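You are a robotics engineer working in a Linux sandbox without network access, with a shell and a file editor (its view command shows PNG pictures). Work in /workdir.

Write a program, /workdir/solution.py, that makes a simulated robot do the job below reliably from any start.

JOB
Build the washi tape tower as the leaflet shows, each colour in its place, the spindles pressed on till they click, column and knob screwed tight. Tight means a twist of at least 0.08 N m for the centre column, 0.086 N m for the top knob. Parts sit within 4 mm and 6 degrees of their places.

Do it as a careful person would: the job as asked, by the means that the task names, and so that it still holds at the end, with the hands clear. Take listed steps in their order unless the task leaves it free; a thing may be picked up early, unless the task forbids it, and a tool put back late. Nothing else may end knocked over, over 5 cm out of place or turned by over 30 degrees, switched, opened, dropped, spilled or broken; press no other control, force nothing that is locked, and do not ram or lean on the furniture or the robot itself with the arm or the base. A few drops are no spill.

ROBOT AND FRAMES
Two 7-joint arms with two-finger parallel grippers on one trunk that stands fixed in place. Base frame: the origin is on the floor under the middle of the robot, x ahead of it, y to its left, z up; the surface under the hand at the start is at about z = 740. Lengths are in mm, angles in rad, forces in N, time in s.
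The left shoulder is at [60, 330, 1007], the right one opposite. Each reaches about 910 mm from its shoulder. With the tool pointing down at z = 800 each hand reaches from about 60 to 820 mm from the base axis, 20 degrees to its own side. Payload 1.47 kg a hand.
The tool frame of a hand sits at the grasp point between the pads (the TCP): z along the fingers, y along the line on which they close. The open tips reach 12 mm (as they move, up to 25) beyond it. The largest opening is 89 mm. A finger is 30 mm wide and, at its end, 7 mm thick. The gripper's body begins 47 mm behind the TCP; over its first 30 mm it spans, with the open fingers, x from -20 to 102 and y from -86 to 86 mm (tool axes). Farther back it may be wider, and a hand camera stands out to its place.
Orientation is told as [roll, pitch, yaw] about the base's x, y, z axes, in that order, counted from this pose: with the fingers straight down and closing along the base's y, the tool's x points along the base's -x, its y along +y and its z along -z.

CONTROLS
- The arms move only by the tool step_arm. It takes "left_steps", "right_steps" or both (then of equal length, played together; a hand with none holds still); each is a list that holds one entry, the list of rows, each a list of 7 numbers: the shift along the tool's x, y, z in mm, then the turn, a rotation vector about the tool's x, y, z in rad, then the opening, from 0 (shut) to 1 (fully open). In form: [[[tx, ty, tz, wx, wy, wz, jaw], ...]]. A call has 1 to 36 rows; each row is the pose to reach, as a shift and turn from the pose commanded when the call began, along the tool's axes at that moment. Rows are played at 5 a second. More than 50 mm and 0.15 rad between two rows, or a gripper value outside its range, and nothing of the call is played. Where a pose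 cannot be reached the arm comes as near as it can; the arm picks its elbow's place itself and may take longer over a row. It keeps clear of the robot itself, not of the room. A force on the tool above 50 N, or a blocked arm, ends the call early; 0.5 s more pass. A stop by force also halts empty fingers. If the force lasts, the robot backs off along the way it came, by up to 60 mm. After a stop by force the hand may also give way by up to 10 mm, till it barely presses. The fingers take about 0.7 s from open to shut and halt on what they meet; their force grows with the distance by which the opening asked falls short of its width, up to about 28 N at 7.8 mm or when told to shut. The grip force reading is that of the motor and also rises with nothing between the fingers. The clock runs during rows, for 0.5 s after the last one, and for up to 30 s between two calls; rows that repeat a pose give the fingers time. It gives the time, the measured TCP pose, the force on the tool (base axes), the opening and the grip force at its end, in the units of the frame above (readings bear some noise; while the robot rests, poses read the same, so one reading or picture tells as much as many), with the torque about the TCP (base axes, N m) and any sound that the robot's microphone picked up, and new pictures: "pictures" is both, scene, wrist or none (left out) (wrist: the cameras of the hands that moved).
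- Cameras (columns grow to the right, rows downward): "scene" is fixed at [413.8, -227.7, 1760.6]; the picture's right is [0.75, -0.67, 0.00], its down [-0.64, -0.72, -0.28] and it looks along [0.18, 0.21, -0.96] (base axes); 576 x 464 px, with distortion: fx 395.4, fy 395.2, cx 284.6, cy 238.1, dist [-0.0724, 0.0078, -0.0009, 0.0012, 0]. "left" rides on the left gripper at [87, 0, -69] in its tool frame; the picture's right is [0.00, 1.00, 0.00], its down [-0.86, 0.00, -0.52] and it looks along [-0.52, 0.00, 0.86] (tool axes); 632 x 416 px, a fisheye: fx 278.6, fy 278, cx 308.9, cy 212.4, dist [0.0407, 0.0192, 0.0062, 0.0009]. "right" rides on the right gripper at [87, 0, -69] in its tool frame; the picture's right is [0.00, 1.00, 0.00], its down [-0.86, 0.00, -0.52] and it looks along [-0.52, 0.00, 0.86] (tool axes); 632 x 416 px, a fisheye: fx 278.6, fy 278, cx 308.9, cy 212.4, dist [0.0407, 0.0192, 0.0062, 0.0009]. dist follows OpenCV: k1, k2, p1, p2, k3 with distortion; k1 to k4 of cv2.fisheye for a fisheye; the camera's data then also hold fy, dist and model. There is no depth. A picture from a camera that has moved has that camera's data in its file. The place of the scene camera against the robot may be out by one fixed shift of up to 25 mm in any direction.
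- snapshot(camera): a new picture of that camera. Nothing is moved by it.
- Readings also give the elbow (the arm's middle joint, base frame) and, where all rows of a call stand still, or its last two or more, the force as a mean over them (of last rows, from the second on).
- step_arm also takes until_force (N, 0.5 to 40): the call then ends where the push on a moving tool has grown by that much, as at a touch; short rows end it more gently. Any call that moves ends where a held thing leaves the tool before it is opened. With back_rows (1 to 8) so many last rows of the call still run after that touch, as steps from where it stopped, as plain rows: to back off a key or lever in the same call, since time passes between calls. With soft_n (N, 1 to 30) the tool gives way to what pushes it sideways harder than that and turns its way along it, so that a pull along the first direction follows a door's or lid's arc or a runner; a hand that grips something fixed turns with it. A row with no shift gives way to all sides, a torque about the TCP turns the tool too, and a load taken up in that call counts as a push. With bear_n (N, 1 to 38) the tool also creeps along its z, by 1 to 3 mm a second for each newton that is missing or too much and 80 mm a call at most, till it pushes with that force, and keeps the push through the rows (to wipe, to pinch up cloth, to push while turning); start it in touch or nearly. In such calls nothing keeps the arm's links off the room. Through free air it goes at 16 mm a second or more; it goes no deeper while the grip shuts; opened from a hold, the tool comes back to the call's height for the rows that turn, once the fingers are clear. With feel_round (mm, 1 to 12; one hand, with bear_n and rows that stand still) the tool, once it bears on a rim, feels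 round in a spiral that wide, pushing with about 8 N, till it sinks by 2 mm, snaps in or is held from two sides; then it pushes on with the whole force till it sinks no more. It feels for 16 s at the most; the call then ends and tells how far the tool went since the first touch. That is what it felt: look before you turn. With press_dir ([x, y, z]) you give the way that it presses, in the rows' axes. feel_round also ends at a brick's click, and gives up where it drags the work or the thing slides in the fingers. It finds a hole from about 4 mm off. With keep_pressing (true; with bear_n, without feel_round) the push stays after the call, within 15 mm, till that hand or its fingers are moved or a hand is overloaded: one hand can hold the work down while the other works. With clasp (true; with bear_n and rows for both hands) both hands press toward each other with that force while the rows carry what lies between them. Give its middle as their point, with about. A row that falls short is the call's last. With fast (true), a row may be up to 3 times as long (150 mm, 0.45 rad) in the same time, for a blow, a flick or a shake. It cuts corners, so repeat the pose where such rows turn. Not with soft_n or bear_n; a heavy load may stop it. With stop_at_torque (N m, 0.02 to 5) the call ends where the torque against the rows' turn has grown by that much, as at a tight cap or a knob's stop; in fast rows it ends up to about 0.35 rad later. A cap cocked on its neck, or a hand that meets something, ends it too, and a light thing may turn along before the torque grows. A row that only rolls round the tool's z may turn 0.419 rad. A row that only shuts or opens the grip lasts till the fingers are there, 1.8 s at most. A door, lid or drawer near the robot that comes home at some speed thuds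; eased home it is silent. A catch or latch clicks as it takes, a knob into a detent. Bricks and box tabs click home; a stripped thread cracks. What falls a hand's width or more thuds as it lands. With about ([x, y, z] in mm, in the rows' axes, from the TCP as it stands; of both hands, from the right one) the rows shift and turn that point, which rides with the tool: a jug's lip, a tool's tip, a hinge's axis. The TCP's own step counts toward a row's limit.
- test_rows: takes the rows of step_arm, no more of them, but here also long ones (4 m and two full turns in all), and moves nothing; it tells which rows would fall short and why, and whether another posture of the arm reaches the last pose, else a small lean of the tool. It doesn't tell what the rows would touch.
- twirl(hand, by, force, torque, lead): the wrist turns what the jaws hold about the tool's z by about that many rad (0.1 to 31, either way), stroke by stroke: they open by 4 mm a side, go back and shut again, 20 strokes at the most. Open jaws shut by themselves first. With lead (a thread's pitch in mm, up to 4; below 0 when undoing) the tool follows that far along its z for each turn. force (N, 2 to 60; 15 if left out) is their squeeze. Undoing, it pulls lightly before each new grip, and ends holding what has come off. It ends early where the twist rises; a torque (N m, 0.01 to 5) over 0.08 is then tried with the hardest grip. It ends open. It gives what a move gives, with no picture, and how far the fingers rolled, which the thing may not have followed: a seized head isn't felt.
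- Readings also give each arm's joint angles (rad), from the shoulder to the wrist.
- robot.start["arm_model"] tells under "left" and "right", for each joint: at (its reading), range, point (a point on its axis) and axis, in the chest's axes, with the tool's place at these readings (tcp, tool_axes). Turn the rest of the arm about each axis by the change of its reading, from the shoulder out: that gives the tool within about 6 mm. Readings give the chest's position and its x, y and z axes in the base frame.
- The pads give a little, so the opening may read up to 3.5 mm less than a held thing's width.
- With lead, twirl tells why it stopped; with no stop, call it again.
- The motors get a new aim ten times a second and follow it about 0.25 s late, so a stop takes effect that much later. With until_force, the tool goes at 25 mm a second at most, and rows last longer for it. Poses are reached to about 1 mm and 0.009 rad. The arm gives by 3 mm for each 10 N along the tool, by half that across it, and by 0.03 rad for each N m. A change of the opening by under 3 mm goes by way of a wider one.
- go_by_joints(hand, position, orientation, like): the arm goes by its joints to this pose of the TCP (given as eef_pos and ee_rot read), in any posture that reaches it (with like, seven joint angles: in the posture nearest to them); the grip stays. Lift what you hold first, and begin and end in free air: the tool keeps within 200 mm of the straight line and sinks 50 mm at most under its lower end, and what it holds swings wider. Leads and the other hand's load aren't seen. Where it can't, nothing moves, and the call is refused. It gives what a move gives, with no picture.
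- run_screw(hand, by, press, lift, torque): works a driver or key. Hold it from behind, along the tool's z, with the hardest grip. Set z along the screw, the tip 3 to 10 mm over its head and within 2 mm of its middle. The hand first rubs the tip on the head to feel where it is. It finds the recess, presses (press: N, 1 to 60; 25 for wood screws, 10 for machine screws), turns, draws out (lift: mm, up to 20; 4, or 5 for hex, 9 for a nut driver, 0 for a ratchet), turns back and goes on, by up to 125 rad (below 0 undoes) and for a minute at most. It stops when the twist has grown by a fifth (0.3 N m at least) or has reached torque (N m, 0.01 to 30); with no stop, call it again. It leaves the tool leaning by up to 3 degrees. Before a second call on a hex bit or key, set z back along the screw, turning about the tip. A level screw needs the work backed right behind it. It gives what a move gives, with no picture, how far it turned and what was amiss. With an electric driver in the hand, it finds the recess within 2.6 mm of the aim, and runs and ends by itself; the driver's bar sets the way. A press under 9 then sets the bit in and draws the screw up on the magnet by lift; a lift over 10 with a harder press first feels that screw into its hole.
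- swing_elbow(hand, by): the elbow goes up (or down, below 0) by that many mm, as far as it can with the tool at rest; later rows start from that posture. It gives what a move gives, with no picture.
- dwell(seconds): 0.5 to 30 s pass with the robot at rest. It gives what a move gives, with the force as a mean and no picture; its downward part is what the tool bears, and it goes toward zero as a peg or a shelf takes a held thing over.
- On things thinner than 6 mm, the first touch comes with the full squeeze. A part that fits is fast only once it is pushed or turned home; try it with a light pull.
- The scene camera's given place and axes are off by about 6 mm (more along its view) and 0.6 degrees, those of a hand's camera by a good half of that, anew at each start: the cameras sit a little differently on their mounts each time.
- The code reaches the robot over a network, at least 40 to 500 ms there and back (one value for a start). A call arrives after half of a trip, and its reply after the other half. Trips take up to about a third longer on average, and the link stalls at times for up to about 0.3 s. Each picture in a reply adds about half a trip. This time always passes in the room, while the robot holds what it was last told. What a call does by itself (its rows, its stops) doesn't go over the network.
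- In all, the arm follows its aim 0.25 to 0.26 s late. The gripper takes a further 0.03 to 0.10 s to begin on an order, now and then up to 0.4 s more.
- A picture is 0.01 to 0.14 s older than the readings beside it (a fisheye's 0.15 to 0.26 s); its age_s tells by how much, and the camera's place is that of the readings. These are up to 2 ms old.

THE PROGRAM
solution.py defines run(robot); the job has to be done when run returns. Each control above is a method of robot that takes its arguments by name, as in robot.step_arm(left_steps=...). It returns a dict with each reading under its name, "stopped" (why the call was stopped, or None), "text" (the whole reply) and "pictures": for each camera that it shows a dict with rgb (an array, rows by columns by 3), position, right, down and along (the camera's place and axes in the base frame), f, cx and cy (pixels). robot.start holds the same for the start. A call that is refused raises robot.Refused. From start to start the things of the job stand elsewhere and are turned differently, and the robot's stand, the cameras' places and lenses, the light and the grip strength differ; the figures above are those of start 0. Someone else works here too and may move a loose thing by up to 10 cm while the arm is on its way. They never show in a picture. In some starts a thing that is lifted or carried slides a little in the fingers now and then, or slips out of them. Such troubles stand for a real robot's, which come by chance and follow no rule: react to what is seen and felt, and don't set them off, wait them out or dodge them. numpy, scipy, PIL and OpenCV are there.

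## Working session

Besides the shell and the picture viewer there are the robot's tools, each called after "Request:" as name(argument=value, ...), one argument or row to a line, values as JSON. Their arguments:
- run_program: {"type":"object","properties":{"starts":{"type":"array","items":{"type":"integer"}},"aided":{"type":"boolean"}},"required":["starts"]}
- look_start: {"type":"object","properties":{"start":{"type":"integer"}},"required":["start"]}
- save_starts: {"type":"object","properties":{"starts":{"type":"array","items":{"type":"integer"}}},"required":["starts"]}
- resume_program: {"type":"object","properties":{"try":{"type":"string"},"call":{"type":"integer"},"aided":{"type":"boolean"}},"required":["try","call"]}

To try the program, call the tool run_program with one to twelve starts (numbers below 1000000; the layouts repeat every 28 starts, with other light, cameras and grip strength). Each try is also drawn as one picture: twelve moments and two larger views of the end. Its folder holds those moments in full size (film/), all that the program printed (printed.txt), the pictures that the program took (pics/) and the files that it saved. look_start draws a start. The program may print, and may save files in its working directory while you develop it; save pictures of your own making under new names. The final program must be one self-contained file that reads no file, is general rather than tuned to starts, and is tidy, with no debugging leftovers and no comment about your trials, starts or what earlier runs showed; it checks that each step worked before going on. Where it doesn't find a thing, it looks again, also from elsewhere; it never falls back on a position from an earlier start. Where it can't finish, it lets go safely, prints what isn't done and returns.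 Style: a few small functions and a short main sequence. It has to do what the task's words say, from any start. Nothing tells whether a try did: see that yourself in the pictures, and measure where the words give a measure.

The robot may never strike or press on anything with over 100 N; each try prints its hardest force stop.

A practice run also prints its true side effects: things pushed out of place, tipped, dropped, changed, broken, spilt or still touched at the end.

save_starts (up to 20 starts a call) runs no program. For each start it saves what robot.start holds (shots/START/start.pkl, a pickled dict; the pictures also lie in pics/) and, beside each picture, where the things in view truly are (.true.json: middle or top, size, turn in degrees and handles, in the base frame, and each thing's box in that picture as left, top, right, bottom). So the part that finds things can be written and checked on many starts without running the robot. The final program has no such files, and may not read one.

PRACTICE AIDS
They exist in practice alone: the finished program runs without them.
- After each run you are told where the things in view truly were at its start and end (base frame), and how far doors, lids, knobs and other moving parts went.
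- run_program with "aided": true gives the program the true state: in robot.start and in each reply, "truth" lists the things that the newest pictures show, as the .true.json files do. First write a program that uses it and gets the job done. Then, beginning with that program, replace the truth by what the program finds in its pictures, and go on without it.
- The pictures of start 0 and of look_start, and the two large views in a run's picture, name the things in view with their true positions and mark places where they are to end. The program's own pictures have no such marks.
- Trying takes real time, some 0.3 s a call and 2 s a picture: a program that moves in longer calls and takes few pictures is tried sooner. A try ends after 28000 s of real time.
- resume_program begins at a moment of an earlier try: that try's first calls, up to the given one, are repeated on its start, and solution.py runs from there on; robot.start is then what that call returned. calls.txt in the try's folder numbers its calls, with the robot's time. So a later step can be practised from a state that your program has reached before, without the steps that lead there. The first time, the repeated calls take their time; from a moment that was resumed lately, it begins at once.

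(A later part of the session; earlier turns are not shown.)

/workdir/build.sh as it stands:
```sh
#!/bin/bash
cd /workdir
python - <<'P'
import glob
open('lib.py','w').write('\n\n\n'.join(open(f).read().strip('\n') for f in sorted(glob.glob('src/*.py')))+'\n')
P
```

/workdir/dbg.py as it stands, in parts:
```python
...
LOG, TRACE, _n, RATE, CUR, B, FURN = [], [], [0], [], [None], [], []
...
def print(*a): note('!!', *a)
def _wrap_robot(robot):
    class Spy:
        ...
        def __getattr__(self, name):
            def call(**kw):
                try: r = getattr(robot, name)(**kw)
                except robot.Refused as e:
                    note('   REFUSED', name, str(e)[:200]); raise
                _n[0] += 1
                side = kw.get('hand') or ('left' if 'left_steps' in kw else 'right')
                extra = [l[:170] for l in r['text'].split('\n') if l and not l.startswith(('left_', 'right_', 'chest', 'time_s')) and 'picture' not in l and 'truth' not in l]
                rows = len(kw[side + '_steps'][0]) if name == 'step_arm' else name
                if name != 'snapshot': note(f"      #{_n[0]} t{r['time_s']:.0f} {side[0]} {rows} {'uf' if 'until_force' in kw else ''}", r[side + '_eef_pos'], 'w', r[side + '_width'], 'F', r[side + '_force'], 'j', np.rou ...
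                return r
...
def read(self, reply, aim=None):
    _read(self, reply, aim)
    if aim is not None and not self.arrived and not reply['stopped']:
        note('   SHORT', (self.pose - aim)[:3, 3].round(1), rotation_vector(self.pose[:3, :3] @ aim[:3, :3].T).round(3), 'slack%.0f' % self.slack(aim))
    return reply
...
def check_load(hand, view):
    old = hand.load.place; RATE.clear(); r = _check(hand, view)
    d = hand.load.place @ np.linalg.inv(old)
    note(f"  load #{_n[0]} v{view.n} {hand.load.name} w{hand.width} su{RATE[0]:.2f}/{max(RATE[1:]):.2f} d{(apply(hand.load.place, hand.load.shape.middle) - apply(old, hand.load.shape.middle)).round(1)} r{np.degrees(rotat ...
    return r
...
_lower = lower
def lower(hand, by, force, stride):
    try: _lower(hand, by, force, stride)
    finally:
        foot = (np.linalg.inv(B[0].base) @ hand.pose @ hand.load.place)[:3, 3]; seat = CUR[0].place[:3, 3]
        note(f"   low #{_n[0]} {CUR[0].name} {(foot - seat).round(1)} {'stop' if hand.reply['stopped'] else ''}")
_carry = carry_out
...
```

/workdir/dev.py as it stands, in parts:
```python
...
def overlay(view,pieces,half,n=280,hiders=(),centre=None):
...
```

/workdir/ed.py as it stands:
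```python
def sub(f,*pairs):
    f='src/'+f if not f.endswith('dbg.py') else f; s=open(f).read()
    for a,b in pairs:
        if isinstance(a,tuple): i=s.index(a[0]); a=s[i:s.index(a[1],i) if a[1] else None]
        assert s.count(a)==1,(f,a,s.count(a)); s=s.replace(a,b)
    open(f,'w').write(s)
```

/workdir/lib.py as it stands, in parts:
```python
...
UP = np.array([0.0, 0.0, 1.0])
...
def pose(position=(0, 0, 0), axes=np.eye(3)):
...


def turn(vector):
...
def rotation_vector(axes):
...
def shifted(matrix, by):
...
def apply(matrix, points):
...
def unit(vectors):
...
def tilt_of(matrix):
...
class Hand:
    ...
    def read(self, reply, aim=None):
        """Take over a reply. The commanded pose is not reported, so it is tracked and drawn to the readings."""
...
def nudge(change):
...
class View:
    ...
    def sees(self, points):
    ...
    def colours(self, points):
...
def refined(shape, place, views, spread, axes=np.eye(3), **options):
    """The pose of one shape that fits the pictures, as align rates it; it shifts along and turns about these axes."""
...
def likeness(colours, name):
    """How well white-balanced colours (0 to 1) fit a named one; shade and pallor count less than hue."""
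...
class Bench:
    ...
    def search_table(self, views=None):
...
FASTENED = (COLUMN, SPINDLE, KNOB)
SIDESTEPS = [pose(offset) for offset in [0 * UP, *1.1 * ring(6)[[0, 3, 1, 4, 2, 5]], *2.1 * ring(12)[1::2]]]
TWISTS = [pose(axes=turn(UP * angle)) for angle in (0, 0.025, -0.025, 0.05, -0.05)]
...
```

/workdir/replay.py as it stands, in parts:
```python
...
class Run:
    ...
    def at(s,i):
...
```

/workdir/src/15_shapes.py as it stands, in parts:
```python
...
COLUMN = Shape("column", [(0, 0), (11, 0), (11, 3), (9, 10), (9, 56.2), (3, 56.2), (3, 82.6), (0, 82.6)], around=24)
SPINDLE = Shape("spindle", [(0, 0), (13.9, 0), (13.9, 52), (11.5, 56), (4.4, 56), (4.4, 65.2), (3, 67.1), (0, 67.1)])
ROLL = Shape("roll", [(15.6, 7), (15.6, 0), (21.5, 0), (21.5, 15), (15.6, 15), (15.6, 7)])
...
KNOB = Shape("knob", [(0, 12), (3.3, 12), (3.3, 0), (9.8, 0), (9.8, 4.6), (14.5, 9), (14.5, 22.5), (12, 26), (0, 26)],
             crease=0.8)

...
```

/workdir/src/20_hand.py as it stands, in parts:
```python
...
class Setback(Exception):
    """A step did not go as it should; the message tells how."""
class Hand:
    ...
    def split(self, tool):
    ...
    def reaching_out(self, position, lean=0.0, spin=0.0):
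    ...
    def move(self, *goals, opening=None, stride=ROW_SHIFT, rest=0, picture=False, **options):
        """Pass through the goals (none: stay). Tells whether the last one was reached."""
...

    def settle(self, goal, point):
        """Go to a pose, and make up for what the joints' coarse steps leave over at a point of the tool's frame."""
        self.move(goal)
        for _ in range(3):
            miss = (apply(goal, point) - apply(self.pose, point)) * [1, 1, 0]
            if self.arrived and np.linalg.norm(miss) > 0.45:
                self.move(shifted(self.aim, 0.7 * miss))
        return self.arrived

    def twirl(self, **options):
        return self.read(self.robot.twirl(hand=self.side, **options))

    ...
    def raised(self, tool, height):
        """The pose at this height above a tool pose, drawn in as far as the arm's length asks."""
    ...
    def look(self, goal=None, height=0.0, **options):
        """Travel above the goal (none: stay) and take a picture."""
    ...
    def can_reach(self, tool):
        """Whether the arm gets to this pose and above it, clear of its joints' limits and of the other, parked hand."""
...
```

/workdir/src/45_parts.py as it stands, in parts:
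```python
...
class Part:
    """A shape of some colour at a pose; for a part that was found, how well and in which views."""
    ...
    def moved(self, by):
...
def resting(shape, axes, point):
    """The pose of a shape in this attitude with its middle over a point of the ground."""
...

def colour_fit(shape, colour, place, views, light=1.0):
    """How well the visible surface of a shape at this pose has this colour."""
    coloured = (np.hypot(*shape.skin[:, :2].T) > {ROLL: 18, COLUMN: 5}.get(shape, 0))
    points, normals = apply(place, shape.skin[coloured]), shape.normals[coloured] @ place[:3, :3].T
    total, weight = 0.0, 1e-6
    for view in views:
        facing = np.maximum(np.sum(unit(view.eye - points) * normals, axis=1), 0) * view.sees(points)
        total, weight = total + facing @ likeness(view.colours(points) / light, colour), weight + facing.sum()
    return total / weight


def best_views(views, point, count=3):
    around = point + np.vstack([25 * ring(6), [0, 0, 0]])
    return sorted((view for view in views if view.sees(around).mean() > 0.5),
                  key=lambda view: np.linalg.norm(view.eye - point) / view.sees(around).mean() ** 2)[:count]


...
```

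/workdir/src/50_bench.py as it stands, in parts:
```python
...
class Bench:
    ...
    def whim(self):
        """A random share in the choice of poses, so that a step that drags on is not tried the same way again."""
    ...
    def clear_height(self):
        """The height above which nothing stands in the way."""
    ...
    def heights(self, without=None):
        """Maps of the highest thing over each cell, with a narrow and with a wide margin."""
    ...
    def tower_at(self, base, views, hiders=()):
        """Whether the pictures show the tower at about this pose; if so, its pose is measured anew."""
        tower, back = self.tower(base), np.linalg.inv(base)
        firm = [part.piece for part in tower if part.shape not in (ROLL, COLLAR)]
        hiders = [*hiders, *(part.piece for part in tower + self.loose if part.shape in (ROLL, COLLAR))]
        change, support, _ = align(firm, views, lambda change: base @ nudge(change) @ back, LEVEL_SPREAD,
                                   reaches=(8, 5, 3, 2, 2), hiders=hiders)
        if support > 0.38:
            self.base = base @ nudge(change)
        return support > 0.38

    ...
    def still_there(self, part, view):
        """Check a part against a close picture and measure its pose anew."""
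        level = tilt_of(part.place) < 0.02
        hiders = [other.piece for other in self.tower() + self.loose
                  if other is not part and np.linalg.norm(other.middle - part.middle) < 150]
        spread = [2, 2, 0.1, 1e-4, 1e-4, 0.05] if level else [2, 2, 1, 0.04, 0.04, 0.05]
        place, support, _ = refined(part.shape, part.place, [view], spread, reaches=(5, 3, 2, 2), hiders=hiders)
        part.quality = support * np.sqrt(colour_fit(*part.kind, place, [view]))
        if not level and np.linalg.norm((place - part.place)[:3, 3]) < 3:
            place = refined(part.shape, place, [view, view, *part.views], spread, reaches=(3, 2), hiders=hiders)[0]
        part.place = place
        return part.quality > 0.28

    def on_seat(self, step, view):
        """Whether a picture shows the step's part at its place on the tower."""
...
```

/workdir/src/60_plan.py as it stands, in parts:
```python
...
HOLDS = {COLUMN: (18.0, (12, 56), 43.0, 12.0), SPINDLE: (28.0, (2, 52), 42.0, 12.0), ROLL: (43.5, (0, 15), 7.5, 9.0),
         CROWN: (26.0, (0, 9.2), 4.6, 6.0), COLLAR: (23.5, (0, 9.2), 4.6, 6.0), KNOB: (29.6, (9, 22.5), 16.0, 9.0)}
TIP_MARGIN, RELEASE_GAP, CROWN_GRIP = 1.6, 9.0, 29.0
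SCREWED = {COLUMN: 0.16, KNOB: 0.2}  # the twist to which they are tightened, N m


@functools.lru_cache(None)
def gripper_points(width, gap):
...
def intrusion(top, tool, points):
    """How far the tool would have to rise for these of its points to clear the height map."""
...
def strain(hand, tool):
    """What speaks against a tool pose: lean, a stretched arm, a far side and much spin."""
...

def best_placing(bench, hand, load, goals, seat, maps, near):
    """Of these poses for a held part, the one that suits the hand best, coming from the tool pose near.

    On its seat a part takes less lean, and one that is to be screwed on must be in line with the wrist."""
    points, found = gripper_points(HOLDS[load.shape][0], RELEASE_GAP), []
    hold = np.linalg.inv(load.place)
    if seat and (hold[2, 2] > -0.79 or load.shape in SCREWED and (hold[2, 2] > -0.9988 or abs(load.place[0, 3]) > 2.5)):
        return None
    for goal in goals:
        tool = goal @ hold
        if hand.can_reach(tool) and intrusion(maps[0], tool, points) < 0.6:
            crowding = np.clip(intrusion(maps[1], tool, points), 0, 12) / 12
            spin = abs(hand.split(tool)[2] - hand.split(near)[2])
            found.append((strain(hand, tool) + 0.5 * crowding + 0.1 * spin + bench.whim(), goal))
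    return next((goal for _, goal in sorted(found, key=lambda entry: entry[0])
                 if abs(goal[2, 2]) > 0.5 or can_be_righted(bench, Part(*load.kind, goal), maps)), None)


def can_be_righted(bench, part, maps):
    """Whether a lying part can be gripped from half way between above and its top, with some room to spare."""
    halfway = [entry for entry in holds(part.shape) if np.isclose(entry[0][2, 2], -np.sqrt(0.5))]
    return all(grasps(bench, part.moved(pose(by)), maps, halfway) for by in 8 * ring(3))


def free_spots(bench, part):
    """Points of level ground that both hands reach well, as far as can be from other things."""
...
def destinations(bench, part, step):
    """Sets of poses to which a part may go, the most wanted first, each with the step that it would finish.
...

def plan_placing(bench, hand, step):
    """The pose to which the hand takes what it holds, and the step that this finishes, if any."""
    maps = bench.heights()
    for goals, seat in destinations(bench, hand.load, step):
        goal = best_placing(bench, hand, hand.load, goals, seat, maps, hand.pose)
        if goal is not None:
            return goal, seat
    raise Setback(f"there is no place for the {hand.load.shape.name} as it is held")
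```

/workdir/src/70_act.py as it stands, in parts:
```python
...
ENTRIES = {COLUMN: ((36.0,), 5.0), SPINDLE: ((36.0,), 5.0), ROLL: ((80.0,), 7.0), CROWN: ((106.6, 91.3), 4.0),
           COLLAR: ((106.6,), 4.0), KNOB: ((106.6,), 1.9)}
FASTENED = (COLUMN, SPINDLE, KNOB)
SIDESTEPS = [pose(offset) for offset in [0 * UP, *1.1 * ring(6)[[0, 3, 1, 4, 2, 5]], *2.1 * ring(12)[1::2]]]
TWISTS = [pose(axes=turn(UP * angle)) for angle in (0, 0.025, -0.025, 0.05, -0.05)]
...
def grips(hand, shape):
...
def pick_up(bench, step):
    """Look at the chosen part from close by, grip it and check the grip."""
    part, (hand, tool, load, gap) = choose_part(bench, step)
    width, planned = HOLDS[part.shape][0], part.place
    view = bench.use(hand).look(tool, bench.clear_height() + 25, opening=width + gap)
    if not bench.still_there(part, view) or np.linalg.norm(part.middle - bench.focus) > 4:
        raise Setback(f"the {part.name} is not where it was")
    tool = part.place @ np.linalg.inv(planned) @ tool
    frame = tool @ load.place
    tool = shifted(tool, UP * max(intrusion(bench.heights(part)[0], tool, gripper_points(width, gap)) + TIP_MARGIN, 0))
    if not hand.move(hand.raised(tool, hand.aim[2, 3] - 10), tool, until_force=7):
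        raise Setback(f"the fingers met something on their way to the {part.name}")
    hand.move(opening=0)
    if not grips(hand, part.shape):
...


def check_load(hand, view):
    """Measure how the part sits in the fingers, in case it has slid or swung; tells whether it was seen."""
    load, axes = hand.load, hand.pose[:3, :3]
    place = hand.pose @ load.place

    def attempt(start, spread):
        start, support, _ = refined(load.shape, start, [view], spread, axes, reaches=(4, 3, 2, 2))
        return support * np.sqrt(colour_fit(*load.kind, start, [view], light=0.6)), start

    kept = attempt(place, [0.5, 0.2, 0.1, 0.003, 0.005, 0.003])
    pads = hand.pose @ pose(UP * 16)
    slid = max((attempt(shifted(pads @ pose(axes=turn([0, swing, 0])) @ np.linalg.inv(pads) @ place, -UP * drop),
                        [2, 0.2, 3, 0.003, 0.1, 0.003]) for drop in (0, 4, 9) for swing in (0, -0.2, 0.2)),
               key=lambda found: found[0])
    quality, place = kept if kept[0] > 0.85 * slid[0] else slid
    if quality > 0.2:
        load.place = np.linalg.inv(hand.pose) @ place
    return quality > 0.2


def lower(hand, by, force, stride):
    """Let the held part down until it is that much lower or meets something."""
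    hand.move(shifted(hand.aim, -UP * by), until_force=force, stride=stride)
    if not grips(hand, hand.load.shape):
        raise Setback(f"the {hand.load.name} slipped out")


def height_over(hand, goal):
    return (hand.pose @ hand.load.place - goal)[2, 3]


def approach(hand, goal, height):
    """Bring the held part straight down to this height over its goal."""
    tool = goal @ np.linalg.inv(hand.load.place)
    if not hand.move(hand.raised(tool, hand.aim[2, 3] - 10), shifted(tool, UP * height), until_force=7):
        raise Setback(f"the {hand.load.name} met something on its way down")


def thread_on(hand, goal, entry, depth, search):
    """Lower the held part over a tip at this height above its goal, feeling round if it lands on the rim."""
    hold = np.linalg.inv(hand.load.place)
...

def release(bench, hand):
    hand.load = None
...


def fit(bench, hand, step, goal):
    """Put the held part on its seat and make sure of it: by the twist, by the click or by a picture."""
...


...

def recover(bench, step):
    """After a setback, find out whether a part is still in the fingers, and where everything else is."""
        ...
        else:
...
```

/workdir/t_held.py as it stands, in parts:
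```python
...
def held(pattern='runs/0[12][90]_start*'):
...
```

```bash
cd /workdir && python - <<'E'
from ed import sub
sub('20_hand.py',
 (('    def settle(self, goal, point):','    def twirl('),
'''    def settle(self, *goals, point=(0, 0, 0), within=(0.45, 0.45, 1.5), **options):
        """Pass through the goals, then make up for what the joints' friction leaves over at a point of the tool."""
        self.move(*goals, **options)
        for tries_left in range(3, -1, -1):
            miss = apply(goals[-1], point) - apply(self.pose, point)
            if self.reply["stopped"] or not tries_left or np.linalg.norm(miss / within) < 1:
                return not self.reply["stopped"] and np.linalg.norm(miss) < 4
            self.move(shifted(self.aim, 0.7 * miss), **options)

'''))
sub('45_parts.py',
 (('def colour_fit(','def best_views('),
'''def colour_fit(shape, colour, place, views, shaded=False):
    """How well the visible surface of a shape at this pose has this colour; under the hand it may lie in shade."""
    coloured = (np.hypot(*shape.skin[:, :2].T) > {ROLL: 18, COLUMN: 5}.get(shape, 0))
    points, normals = apply(place, shape.skin[coloured]), shape.normals[coloured] @ place[:3, :3].T
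    lights = np.array([1.0, 0.6][:1 + shaded])[:, None, None]
    total, weight = 0.0, 1e-6
    for view in views:
        facing = np.maximum(np.sum(unit(view.eye - points) * normals, axis=1), 0) * view.sees(points)
        total, weight = total + likeness(view.colours(points) / lights, colour) @ facing, weight + facing.sum()
    return np.max(total / weight)


'''))
sub('50_bench.py',
 ('''        if support > 0.38:
            self.base = base @ nudge(change)
        return support > 0.38''','''        if support > 0.33:
            self.base = base @ nudge(change)
        return support > 0.33'''),
 ('level = tilt_of(part.place) < 0.02','level = abs(np.sin(2 * tilt_of(part.place))) < 0.04'),
 ('colour_fit(*part.kind, place, [view]))','colour_fit(*part.kind, place, [view], shaded=True))'),
 ('return part.quality > 0.28','return part.quality > 0.27'))
sub('60_plan.py',
 ('''SCREWED = {COLUMN: 0.16, KNOB: 0.2}  # the twist to which they are tightened, N m
''','''SCREWED = {COLUMN: 0.16, KNOB: 0.2}  # the twist to which they are tightened, N m
FASTENED = (COLUMN, SPINDLE, KNOB)
'''),
 (('def best_placing(','def can_be_righted('),
'''def shortfall(load, goal, top):
    """How far above its goal a held part is when the gripper meets the height map."""
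    return max(intrusion(top, goal @ np.linalg.inv(load.place), gripper_points(HOLDS[load.shape][0], RELEASE_GAP)), 0)


def best_placing(bench, hand, load, goals, seat, maps, near):
    """Of these poses for a held part, the one that suits the hand best, coming from the tool pose near.

    On its seat a part takes less lean, and one that is to be screwed on must be in line with the wrist.
    One that already sits askew in the fingers may be let go a little early."""
    hold, found = np.linalg.inv(load.place), []
    if seat and (hold[2, 2] > -0.79 or load.shape in SCREWED and (hold[2, 2] > -0.9988 or abs(load.place[0, 3]) > 2.5)):
        return None
    allowance = 6.0 if load is hand.load and not (seat and load.shape in FASTENED) else 0.6
    for goal in goals:
        tool = goal @ hold
        if hand.can_reach(tool) and (short := shortfall(load, goal, maps[0])) < allowance:
            crowding = min(shortfall(load, goal, maps[1]) / 12, 1)
            spin = abs(hand.split(tool)[2] - hand.split(near)[2])
            found.append((strain(hand, tool) + 0.3 * short + 0.5 * crowding + 0.1 * spin + bench.whim(), goal))
    return next((goal for _, goal in sorted(found, key=lambda entry: entry[0])
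                 if abs(goal[2, 2]) > 0.5 or can_be_righted(bench, Part(*load.kind, goal), maps)), None)


'''),
 (('def plan_placing(',None),
'''def plan_placing(bench, hand, step):
    """The pose to which the hand takes what it holds, and the step that this finishes, if any.

    If nothing better can be done, the part is put on a free spot just as it hangs."""
    maps = bench.heights()
    for goals, seat in destinations(bench, hand.load, step):
        goal = best_placing(bench, hand, hand.load, goals, seat, maps, hand.pose)
        if goal is not None:
            return goal, seat
    spot = free_spots(bench, hand.load)[0]
    return resting(hand.load.shape, (hand.reaching_out(spot) @ hand.load.place)[:3, :3], spot), None
'''))
sub('70_act.py',
 ('FASTENED = (COLUMN, SPINDLE, KNOB)\n',''),
 ('''    if not hand.move(hand.raised(tool, hand.aim[2, 3] - 10), tool, until_force=7):
        raise Setback(f"the fingers met something on their way to the {part.name}")
''','''    for way in ([hand.raised(tool, hand.aim[2, 3] - 10), shifted(tool, 30 * UP)], [tool]):
        if not hand.settle(*way, within=1.2, until_force=7):
            raise Setback(f"the fingers met something on their way to the {part.name}")
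'''),
 (('def check_load(','def release('),
'''def check_load(hand, view):
    """Measure how the part sits in the fingers; tells whether it was seen.

    It counts as having slid, or as having swung too, only where that fits the picture clearly better."""
    load, pads = hand.load, hand.pose @ pose(UP * 16)
    place = hand.pose @ load.place

    def attempt(swing, drop, spread):
        start = shifted(pads @ pose(axes=turn([0, swing, 0])) @ np.linalg.inv(pads) @ place, -UP * drop)
        found, support, _ = refined(load.shape, start, [view], spread, hand.pose[:3, :3], reaches=(4, 3, 2, 2))
        return support * np.sqrt(colour_fit(*load.kind, found, [view], shaded=True)), found

    quality, kept = attempt(0, 0, [0.5, 0.2, 0.1, 0.003, 0.005, 0.003])
    options = [(quality, shifted(place, (kept - place)[:3, 3] / 2), 1.0)]
    options += [(*attempt(0, drop, [2, 0.2, 3, 0.003, 0.005, 0.003]), 0.85) for drop in (0, 4, 9)]
    options += [(*attempt(swing, drop, [2, 0.2, 3, 0.003, 0.1, 0.003]), 0.72)
                for drop in (0, 4, 9) for swing in (0, -0.2, 0.2)]
    quality, place, _ = max(options, key=lambda option: option[0] * option[2])
    if quality > 0.2:
        load.place = np.linalg.inv(hand.pose) @ place
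    return quality > 0.2


def carry(bench, hand, goal):
    """Take the held part high above its goal; returns a picture from there."""
    load, bench.focus = hand.load, goal[:3, 3]
    tool, corners = goal @ np.linalg.inv(load.place), apply(load.place, load.shape.corners)
    hang = max(25, *(-(corners @ axes[2, :3]).min() for axes in (tool, hand.pose)))
    return hand.look(tool, bench.clear_height() + hang)


def approach(hand, goal, height):
    """Bring the held part straight down to this height over its goal."""
    tool = goal @ np.linalg.inv(hand.load.place)
    if not hand.settle(hand.raised(tool, hand.aim[2, 3] - 10), shifted(tool, UP * height), within=2, until_force=7):
        raise Setback(f"the {hand.load.name} met something on its way down")


def height_over(hand, goal):
    return (hand.pose @ hand.load.place - goal)[2, 3]


def lower(hand, goal, height, force, stride):
    """Let the held part down to this height over its goal, or until it meets something; returns the height reached."""
    hand.move(shifted(hand.aim, UP * (height - height_over(hand, goal))), until_force=force, stride=stride)
    if not grips(hand, hand.load.shape):
        raise Setback(f"the {hand.load.name} slipped out")
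    return height_over(hand, goal)


def thread_on(hand, goal, entry, depth, search):
    """Lower the held part over a tip at this height above its goal.

    Where it rubs on the chamfer it gets a firmer push; where it lands on the rim the hand feels round."""
    hold = np.linalg.inv(hand.load.place)
    for offset in search:
        hand.settle(shifted(goal @ offset @ hold, UP * (entry + 2)), point=hand.load.place[:3, 3])
        height = lower(hand, goal, entry - depth - 2.5, 3, 0.8)
        if entry - depth <= height < entry - 1.2:
            height = lower(hand, goal, entry - depth - 2.5, 6, 0.8)
        if height < entry - depth:
            return goal @ offset
    raise Setback(f"the {hand.load.name} does not go on")


def click_home(hand, goal):
    for force in (12, 16, 22):
        lower(hand, goal, -0.4 * force, force, 1.5)
        if "snap" in hand.reply["text"]:
            return
    raise Setback(f"the {hand.load.name} does not click")


def slide_home(hand, goal):
    if not any(lower(hand, goal, -1.5, force, 3) < 1.5 for force in (4, 6, 9)):
        raise Setback(f"the {hand.load.name} does not go home")


def screw_tight(hand, goal):
    """Turn the held part down its thread until the twist rises to its torque; if it jams or spins, undo it."""
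    lower(hand, goal, 0, 3, 0.8)
    turned = 0.0
    for _ in range(4):
        reply = hand.twirl(by=25, lead=1, force=25, torque=SCREWED[hand.load.shape])
        turned += reply["fingers rolled"]
        if "torque" in (reply["stopped"] or ""):
            if turned > 2 * np.pi:
                return
            break
    hand.twirl(by=-4 * np.pi, lead=-1, force=25)
    raise Setback(f"the {hand.load.name} does not get tight")


'''),
 (('def fit(','def recover('),
'''def line_up(bench, hand, step, goal):
    """Over the tower, measure both it and the held part; returns the goal as it now lies."""
    load, on_base = hand.load, np.linalg.inv(bench.base) @ goal
    view = carry(bench, hand, goal)
    if not check_load(hand, view):
        raise Setback(f"the {load.name} is not in the fingers as it should be")
    if not bench.tower_at(bench.base, [view], [load.moved(hand.pose).piece]):
        raise Setback("the tower is not where it was")
    if best_placing(bench, hand, load, [bench.base @ on_base], step, bench.heights(), hand.pose) is None:
        raise Setback(f"the {load.name} has shifted in the fingers")
    return bench.base @ on_base


def fit(bench, hand, step, goal):
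    """Put the held part on its seat and make sure of it: by the twist, by the click or by a picture."""
    goal = line_up(bench, hand, step, goal)
    entries, depth = ENTRIES[step.shape]
    approach(hand, goal, entries[0] - step.place[2, 3] + 5)
    for entry, search in zip(entries, (SIDESTEPS, TWISTS)):
        goal = thread_on(hand, goal, entry - step.place[2, 3], depth, search)
    if step.shape in FASTENED:
        (screw_tight if step.shape in SCREWED else click_home)(hand, goal)
    else:
        slide_home(hand, shifted(goal, UP * min(shortfall(hand.load, goal, bench.heights()[0]), 6)))
    release(bench, hand)
    if step.shape not in FASTENED and not bench.on_seat(step, hand.look()):
        raise Setback(f"the {step.name} is not to be seen on its seat")
    bench.built.append(step)


def set_aside(bench, hand, goal):
    """Put the held part on a free spot, to be taken up again with a better grip."""
    load, axes = hand.load, hand.load.place[:3, :3]
    seen = check_load(hand, carry(bench, hand, goal))
    if not np.allclose(load.place[:3, :3], axes, atol=0.1):
        raise Setback(f"the {load.name} has swung in the fingers")
    approach(hand, goal, shortfall(load, goal, bench.heights()[0]) + (5 if seen else 25))
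    lower(hand, goal, -8, 2.5, 1)
    bench.loose.append(Part(*load.kind, goal))
    release(bench, hand)


def put_down(bench, hand, step):
    """Take the held part to the step's seat if this grip allows it, or else to a free spot."""
    goal, seat = plan_placing(bench, hand, step)
    if seat:
        fit(bench, hand, seat, goal)
    else:
        set_aside(bench, hand, goal)


'''))
sub('dbg.py',
 ('''def lower(hand, by, force, stride):
    try: _lower(hand, by, force, stride)''','''def lower(hand, goal, height, force, stride):
    try: return _lower(hand, goal, height, force, stride)'''),
 ('''{'stop' if hand.reply['stopped'] else ''}")''','''F{force} {'stop' if hand.reply['stopped'] else ''}")'''),
 ('su{RATE[0]:.2f}/{max(RATE[1:]):.2f}','su{RATE[0]:.2f}/{max(RATE[1:4]):.2f}/{max(RATE[4:]):.2f}'),
 ("if aim is not None and not self.arrived and not reply['stopped']:","if aim is not None and not self.arrived and not reply['stopped'] and (np.linalg.norm((self.pose - aim)[:2, 3]) > 3 or abs((self.pose - aim)[2, 3]) > 7 or not np.allclose(self.pose[:3, :3], aim[:3, :3], atol=0.04)):"),
 ("if l and not l.startswith(('left_', 'right_', 'chest', 'time_s'))","if l and 'joints allow' not in l and not l.startswith(('left_', 'right_', 'chest', 'time_s'))"))
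E
./build.sh && python - <<'E'
from t_held import *
n=0
for l,h,t in held():
    v=l['view'](); old=h.load.place.copy(); ok=check_load(h,v)
    d=apply(h.load.place,h.load.shape.middle)-apply(old,h.load.shape.middle); r=np.degrees(rotation_vector(h.load.place[:3,:3]@old[:3,:3].T)[1])
    if not ok or abs(d[2])>0.5 or abs(r)>0.8 or abs(d[0])>0.8:
        e=lambda p:(apply(h.pose@p,h.load.shape.middle)-t['centre'])@h.pose[:3,:3] if t else ''
        print(l['run'],l['i'],h.load.name,ok,d.round(1),round(r,1),'err before',e(old),'after',e(h.load.place),t and t['tilt'])
E
```

```text
019_start0 39 crown True [ 2.9  0.  -1. ] 0.1 err before [-2.8  -0.15  0.64] after [ 0.07 -0.11 -0.32] 1
019_start0 41 crown True [1.3 0.  0. ] 0.0 err before [-2.96  0.27  0.2 ] after [-1.67  0.3   0.22] 1
019_start1 60 crown True [ 1.3 -0.   0. ] 0.0 err before [-3.13  0.39  0.11] after [-1.85  0.37  0.13] 0
019_start1 64 knob True [-0.8  0.  -0.8] -0.1 err before  after  None
019_start3 44 green roll True [-1.6  0.1  0.1] -0.0 err before [ 0.71 -0.17  0.29] after [-0.84 -0.1   0.39] 0
019_start3 64 knob True [ 0.3  0.1 -0.8] -16.1 err before  after  None
019_start9 55 knob True [ 2.   0.1 -2.1] -0.0 err before  after  None
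019_start9 57 knob True [ 0.4  0.1 -1.8] 0.0 err before  after  None
020_start10 27 spindle True [-2.2  0.   2.9] -0.0 err before [ 1.    0.26 -1.81] after [-1.19  0.29  1.07] 1
020_start12 28 green roll True [-0.1  0.  -1.2] -0.0 err before [-1.24  0.13  2.62] after [-1.3   0.17  1.37] 1
020_start12 31 red roll True [-1.9  0.   0.1] -0.0 err before [ 0.66 -0.12  0.28] after [-1.2  -0.12  0.34] 0
020_start2 56 knob True [-0.8  0.1  0.2] 5.3 err before  after  None
020_start21 15 column True [-1.8  0.1  1.1] -0.0 err before [-0.17 -0.05 -0.26] after [-1.98  0.02  0.88] 90
020_start21 17 column False [0. 0. 0.] 0.0 err before [-4.41  0.67  2.11] after [-4.41  0.67  2.11] 5
020_start23 21 spindle True [-0.7  0.   1.9] 0.0 err before [-0.52 -0.12 -1.51] after [-1.21 -0.08  0.37] 89
020_start23 41 green roll True [ 1.   0.  -2.1] -0.0 err before [0.06 0.07 1.79] after [ 1.02  0.1  -0.3 ] 4
020_start4 60 knob True [ 0.4  0.1 -2. ] 0.0 err before  after  None
020_start5 21 spindle True [-0.8 -0.   1.1] -0.0 err before [ 0.24 -0.01 -0.48] after [-0.56 -0.05  0.62] 5
020_start5 29 spindle True [-0.1 -0.  -1. ] -0.0 err before [-0.76 -0.31  1.74] after [-0.84 -0.35  0.75] 90
020_start6 32 pink roll True [-0.1  0.  -1.5] 0.0 err before [-1.01  0.57  2.58] after [-1.08  0.6   1.04] 6
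020_start6 60 knob True [ 1.   0.1 -2.5] 6.2 err before  after  None
020_start7 33 red roll True [-0.3  0.  -1.2] -0.1 err before [-1.33 -0.23  2.97] after [-1.64 -0.2   1.73] 2
020_start7 45 black roll True [ 0.5  0.  -1.4] -0.0 err before [-0.61 -0.24  0.99] after [-0.07 -0.23 -0.42] 3
020_start7 63 knob True [-0.5  0.1 -1. ] 0.0 err before  after  None
020_start8 15 column True [-0.6  0.1 -0.9] 0.0 err before [0.17 0.57 1.4 ] after [-0.47  0.66  0.49] 0
```

```bash
cd /workdir && python - <<'E'
from ed import sub
sub('70_act.py',
 ('''    quality, kept = attempt(0, 0, [0.5, 0.2, 0.1, 0.003, 0.005, 0.003])
    options = [(quality, shifted(place, (kept - place)[:3, 3] / 2), 1.0)]
''','''    options = [(*attempt(0, 0, [0.5, 0.2, 0.1, 0.003, 0.005, 0.003]), 1.0)]
'''),
 ('''        load.place = np.linalg.inv(hand.pose) @ place
''','''        load.place = shifted(np.linalg.inv(hand.pose) @ place, CLOSE_UP_BIAS)
'''),
 ('''SIDESTEPS = ''','''CLOSE_UP_BIAS = np.array([0.4, 0, 0])  # a held part lies this much nearer the camera than its outline suggests
SIDESTEPS = '''))
E
./build.sh && python - <<'E'
from t_held import *
import lib
_r=lib.refined; S=[]
def rr(*a,**k):
    r=_r(*a,**k); S.append(r[1]); return r
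lib.refined=rr
ims=[]
for l,h,t in held():
    if h.load.shape is not KNOB: continue
    S.clear(); v=l['view'](); old=h.load.place.copy(); ok=check_load(h,v)
    d=apply(h.load.place,h.load.shape.middle)-apply(old,h.load.shape.middle); r=np.degrees(rotation_vector(h.load.place[:3,:3]@old[:3,:3].T)[1])
    print(l['run'],l['i'],ok,d.round(1),round(r,1),np.round([S[0],max(S[1:4]),max(S[4:])],2))
    if abs(r)>2: ims+=[overlay(v,[(KNOB,h.pose@old)],26),overlay(v,[(KNOB,h.pose@h.load.place)],26)]
cv2.imwrite('view/k2.png',np.hstack(ims)[...,::-1])
E
```

```text
019_start1 64 True [-0.4  0.  -0.8] -0.1 [0.62 0.78 0.81]
019_start3 64 True [ 0.7  0.1 -0.8] -16.1 [0.52 0.53 0.84]
019_start3 67 True [0.4 0.1 0. ] -0.0 [0.83 0.87 0.89]
019_start9 55 True [ 2.4  0.1 -2.1] -0.0 [0.64 0.84 0.84]
019_start9 57 True [ 0.8  0.1 -1.8] 0.0 [0.69 0.92 0.92]
019_start9 59 True [0.8 0.1 0. ] -0.1 [0.81 0.84 0.89]
020_start0 60 True [ 0.4 -0.   0. ] 0.0 [0.81 0.86 0.86]
020_start10 68 True [0.4 0.1 0. ] 0.0 [0.83 0.88 0.88]
020_start10 74 True [0.5 0.  0. ] -0.0 [0.78 0.85 0.85]
020_start11 58 True [0.2 0.  0. ] -0.0 [0.84 0.89 0.89]
020_start2 56 True [-0.4  0.1  0.2] 5.3 [0.58 0.59 0.83]
020_start2 62 True [0.4 0.1 0. ] -0.0 [0.85 0.89 0.88]
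020_start21 64 True [ 0.2  0.1 -0. ] 0.0 [0.84 0.85 0.84]
020_start4 56 True [-0.2  0.1 -0. ] 0.1 [0.65 0.68 0.68]
020_start4 58 True [ 0.3  0.1 -0. ] 0.0 [0.75 0.82 0.83]
020_start4 60 True [ 0.8  0.1 -2. ] 0.0 [0.63 0.92 0.92]
020_start4 62 True [ 0.1  0.1 -0. ] -0.0 [0.84 0.85 0.88]
020_start5 68 True [ 0.  0. -0.] 0.0 [0.83 0.85 0.85]
020_start6 56 True [ 0. -0. -0.] -0.0 [0.61 0.61 0.68]
020_start6 58 True [ 0.3 -0.  -0. ] 0.0 [0.7  0.77 0.81]
020_start6 60 True [ 1.4  0.1 -2.5] 6.2 [0.37 0.52 0.87]
020_start6 62 True [0.8 0.1 0. ] -0.1 [0.82 0.88 0.88]
020_start7 63 True [-0.1  0.1 -1. ] 0.0 [0.65 0.78 0.77]
020_start7 65 True [0.9 0.1 0. ] -0.1 [0.74 0.85 0.86]
020_start8 62 True [ 0.  0. -0.] 0.0 [0.7  0.78 0.8 ]
020_start8 64 True [0.6 0.1 0. ] -0.0 [0.71 0.79 0.8 ]
```

View /workdir/view/k2.png

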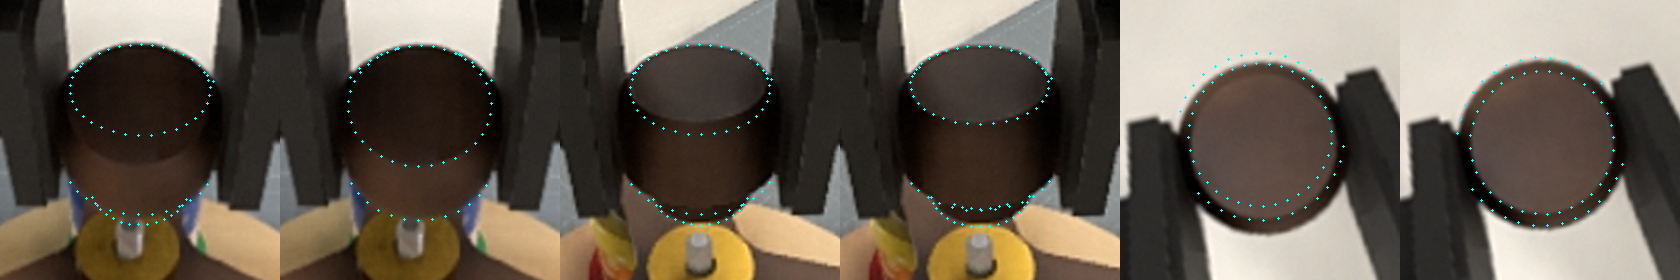

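```bash
cd /workdir && sed -i 's/crease=0.8)/crease=0.85)/' src/15_shapes.py && ./build.sh && python - <<'E'
from t_held import *
import lib
_r=lib.refined; S=[]
def rr(*a,**k):
    r=_r(*a,**k); S.append(r[1]); return r
lib.refined=rr
ims=[]
for l,h,t in held():
    if h.load.shape is not KNOB: continue
    S.clear(); v=l['view'](); old=h.load.place.copy(); ok=check_load(h,v)
    d=apply(h.load.place,h.load.shape.middle)-apply(old,h.load.shape.middle); r=np.degrees(rotation_vector(h.load.place[:3,:3]@old[:3,:3].T)[1])
    print(l['run'],l['i'],ok,d.round(1),round(r,1),np.round([S[0],max(S[1:4]),max(S[4:])],2))
E
cat t_find2.py | head -40
```

```text
019_start1 64 True [-0.4  0.  -0.8] -0.1 [0.52 0.66 0.68]
019_start3 64 True [ 0.7  0.1 -0.9] -16.1 [0.49 0.51 0.7 ]
019_start3 67 True [0.4 0.1 0. ] -0.0 [0.71 0.74 0.74]
019_start9 55 True [ 2.4  0.1 -2.1] -0.0 [0.64 0.84 0.84]
019_start9 57 True [ 0.8  0.1 -1.8] 0.0 [0.69 0.92 0.92]
019_start9 59 True [0.8 0.1 0. ] -0.1 [0.68 0.7  0.76]
020_start0 60 True [ 0.4 -0.   0. ] 0.0 [0.68 0.71 0.72]
020_start10 68 True [0.4 0.1 0. ] 0.0 [0.7  0.74 0.74]
020_start10 74 True [0.5 0.  0. ] -0.0 [0.66 0.72 0.72]
020_start11 58 True [0.2 0.  0. ] -0.0 [0.7  0.74 0.74]
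020_start2 56 True [ 0.1  0.  -0. ] 0.0 [0.51 0.52 0.7 ]
020_start2 62 True [0.4 0.1 0. ] 0.0 [0.72 0.75 0.74]
020_start21 64 True [ 0.2  0.1 -0. ] 0.0 [0.71 0.71 0.71]
020_start4 56 True [-0.2  0.1 -0. ] 0.1 [0.6  0.62 0.6 ]
020_start4 58 True [ 0.3  0.1 -0. ] 0.0 [0.75 0.82 0.83]
020_start4 60 True [ 0.8  0.1 -2. ] 0.0 [0.63 0.92 0.92]
020_start4 62 True [ 0.1  0.1 -0. ] -0.0 [0.71 0.71 0.74]
020_start5 68 True [ 0.  0. -0.] 0.0 [0.69 0.7  0.7 ]
020_start6 56 True [ 0.1 -0.  -0. ] -0.0 [0.62 0.61 0.64]
020_start6 58 True [ 0.3 -0.  -0. ] 0.0 [0.7  0.77 0.81]
020_start6 60 True [ 1.4  0.1 -2.5] 6.3 [0.37 0.52 0.87]
020_start6 62 True [0.9 0.1 0. ] -0.1 [0.68 0.73 0.73]
020_start7 63 True [-0.   0.1 -1. ] 0.0 [0.55 0.67 0.67]
020_start7 65 True [-0.4  0.1  1.5] -0.0 [0.61 0.72 0.72]
020_start8 62 True [ 0.  0. -0.] 0.0 [0.59 0.65 0.65]
020_start8 64 True [0.6 0.1 0. ] -0.0 [0.61 0.67 0.67]
from t_knob import *
import os
lib.DEBUG=bool(os.environ.get('D'))
for s,L,H,T,p,V,mat,lf in prepared(only=[int(a) for a in sys.argv[1:]]):
    t=time.time(); G=ground_of(mat,lf,p,mat[0]-(230,260),mat[1]+(130,260))
    C=find_parts(V,KINDS,G); E=[truth_err(s,T,c) for c in C]
    print(s,'n',len(C),'t%.0f'%(time.time()-t),'minq %.2f'%min(c.quality for c in C),'missing',[(NAME[k[0]],k[1]) for k in set(KINDS) if KINDS.count(k)>[c.kind for c in C].count(k)],
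      ['%s %s q%.2f e%.1f dz%.1f t%d/%d'%(NAME[c.shape],c.colour,c.quality,e[0],e[2],np.degrees(tilt_of(c.place)),e[1]) for c,e in zip(C,E) if e[0]>2 or abs(e[2])>2.5 or c.quality<0.33 or abs(np.degrees(tilt_of(c.place))-e[1])>5],flush=True)
```

```bash
cd /workdir && sed -i 's/crease=0.85)/crease=0.8)/' src/15_shapes.py && ./build.sh && cat > t_find3.py <<'E'
from replay import *
import sys
for d in sorted(glob.glob(f'runs/{sys.argv[1]}_start*')):
    if len(sys.argv)>2 and d.split('start')[1] not in sys.argv[2:]: continue
    r=Run(d[5:]); b=r.at(14); V=[r.view(k) for k in range(8)]; old=b.loose; t=time.time()
    b.built=[]; b.active.load=None; b.search_table(V)
    odd=[]
    for p in b.loose:
        o=min([q for q in old if q.kind==p.kind] or old,key=lambda q:np.linalg.norm(q.middle-p.middle))
        e=np.linalg.norm(o.middle-p.middle); dt=np.degrees(tilt_of(p.place)-tilt_of(o.place))
        if e>2 or abs(dt)>4 or p.quality<.36: odd.append(f'{p.name} q{p.quality:.2f} d{e:.1f} t{np.degrees(tilt_of(p.place)):.0f}/{np.degrees(tilt_of(o.place)):.0f}')
    print(d[5:],len(b.loose),'%.0fs'%(time.time()-t),'minq %.2f'%min(p.quality for p in b.loose),odd,flush=True)
E
time python t_find3.py 020
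```

```text
020_start0 16 23s minq 0.44 []
020_start10 16 23s minq 0.49 []
020_start11 16 24s minq 0.48 []
020_start12 16 22s minq 0.42 []
020_start2 16 26s minq 0.44 ['knob q0.61 d0.3 t13/23']
020_start21 16 20s minq 0.47 []
020_start23 16 24s minq 0.44 ['knob q0.51 d1.0 t70/77']
020_start4 16 19s minq 0.50 []
020_start5 16 21s minq 0.41 []
020_start6 16 21s minq 0.44 []
020_start7 16 24s minq 0.39 []
020_start8 16 25s minq 0.46 []
real	4m36.514s
user	4m36.932s
sys	0m6.027s
```

```bash
cd /workdir && ./build.sh && cat lib.py dbg.py > solution.py && python -c "import ast;ast.parse(open('solution.py').read())"
```

```text
(no output)
```

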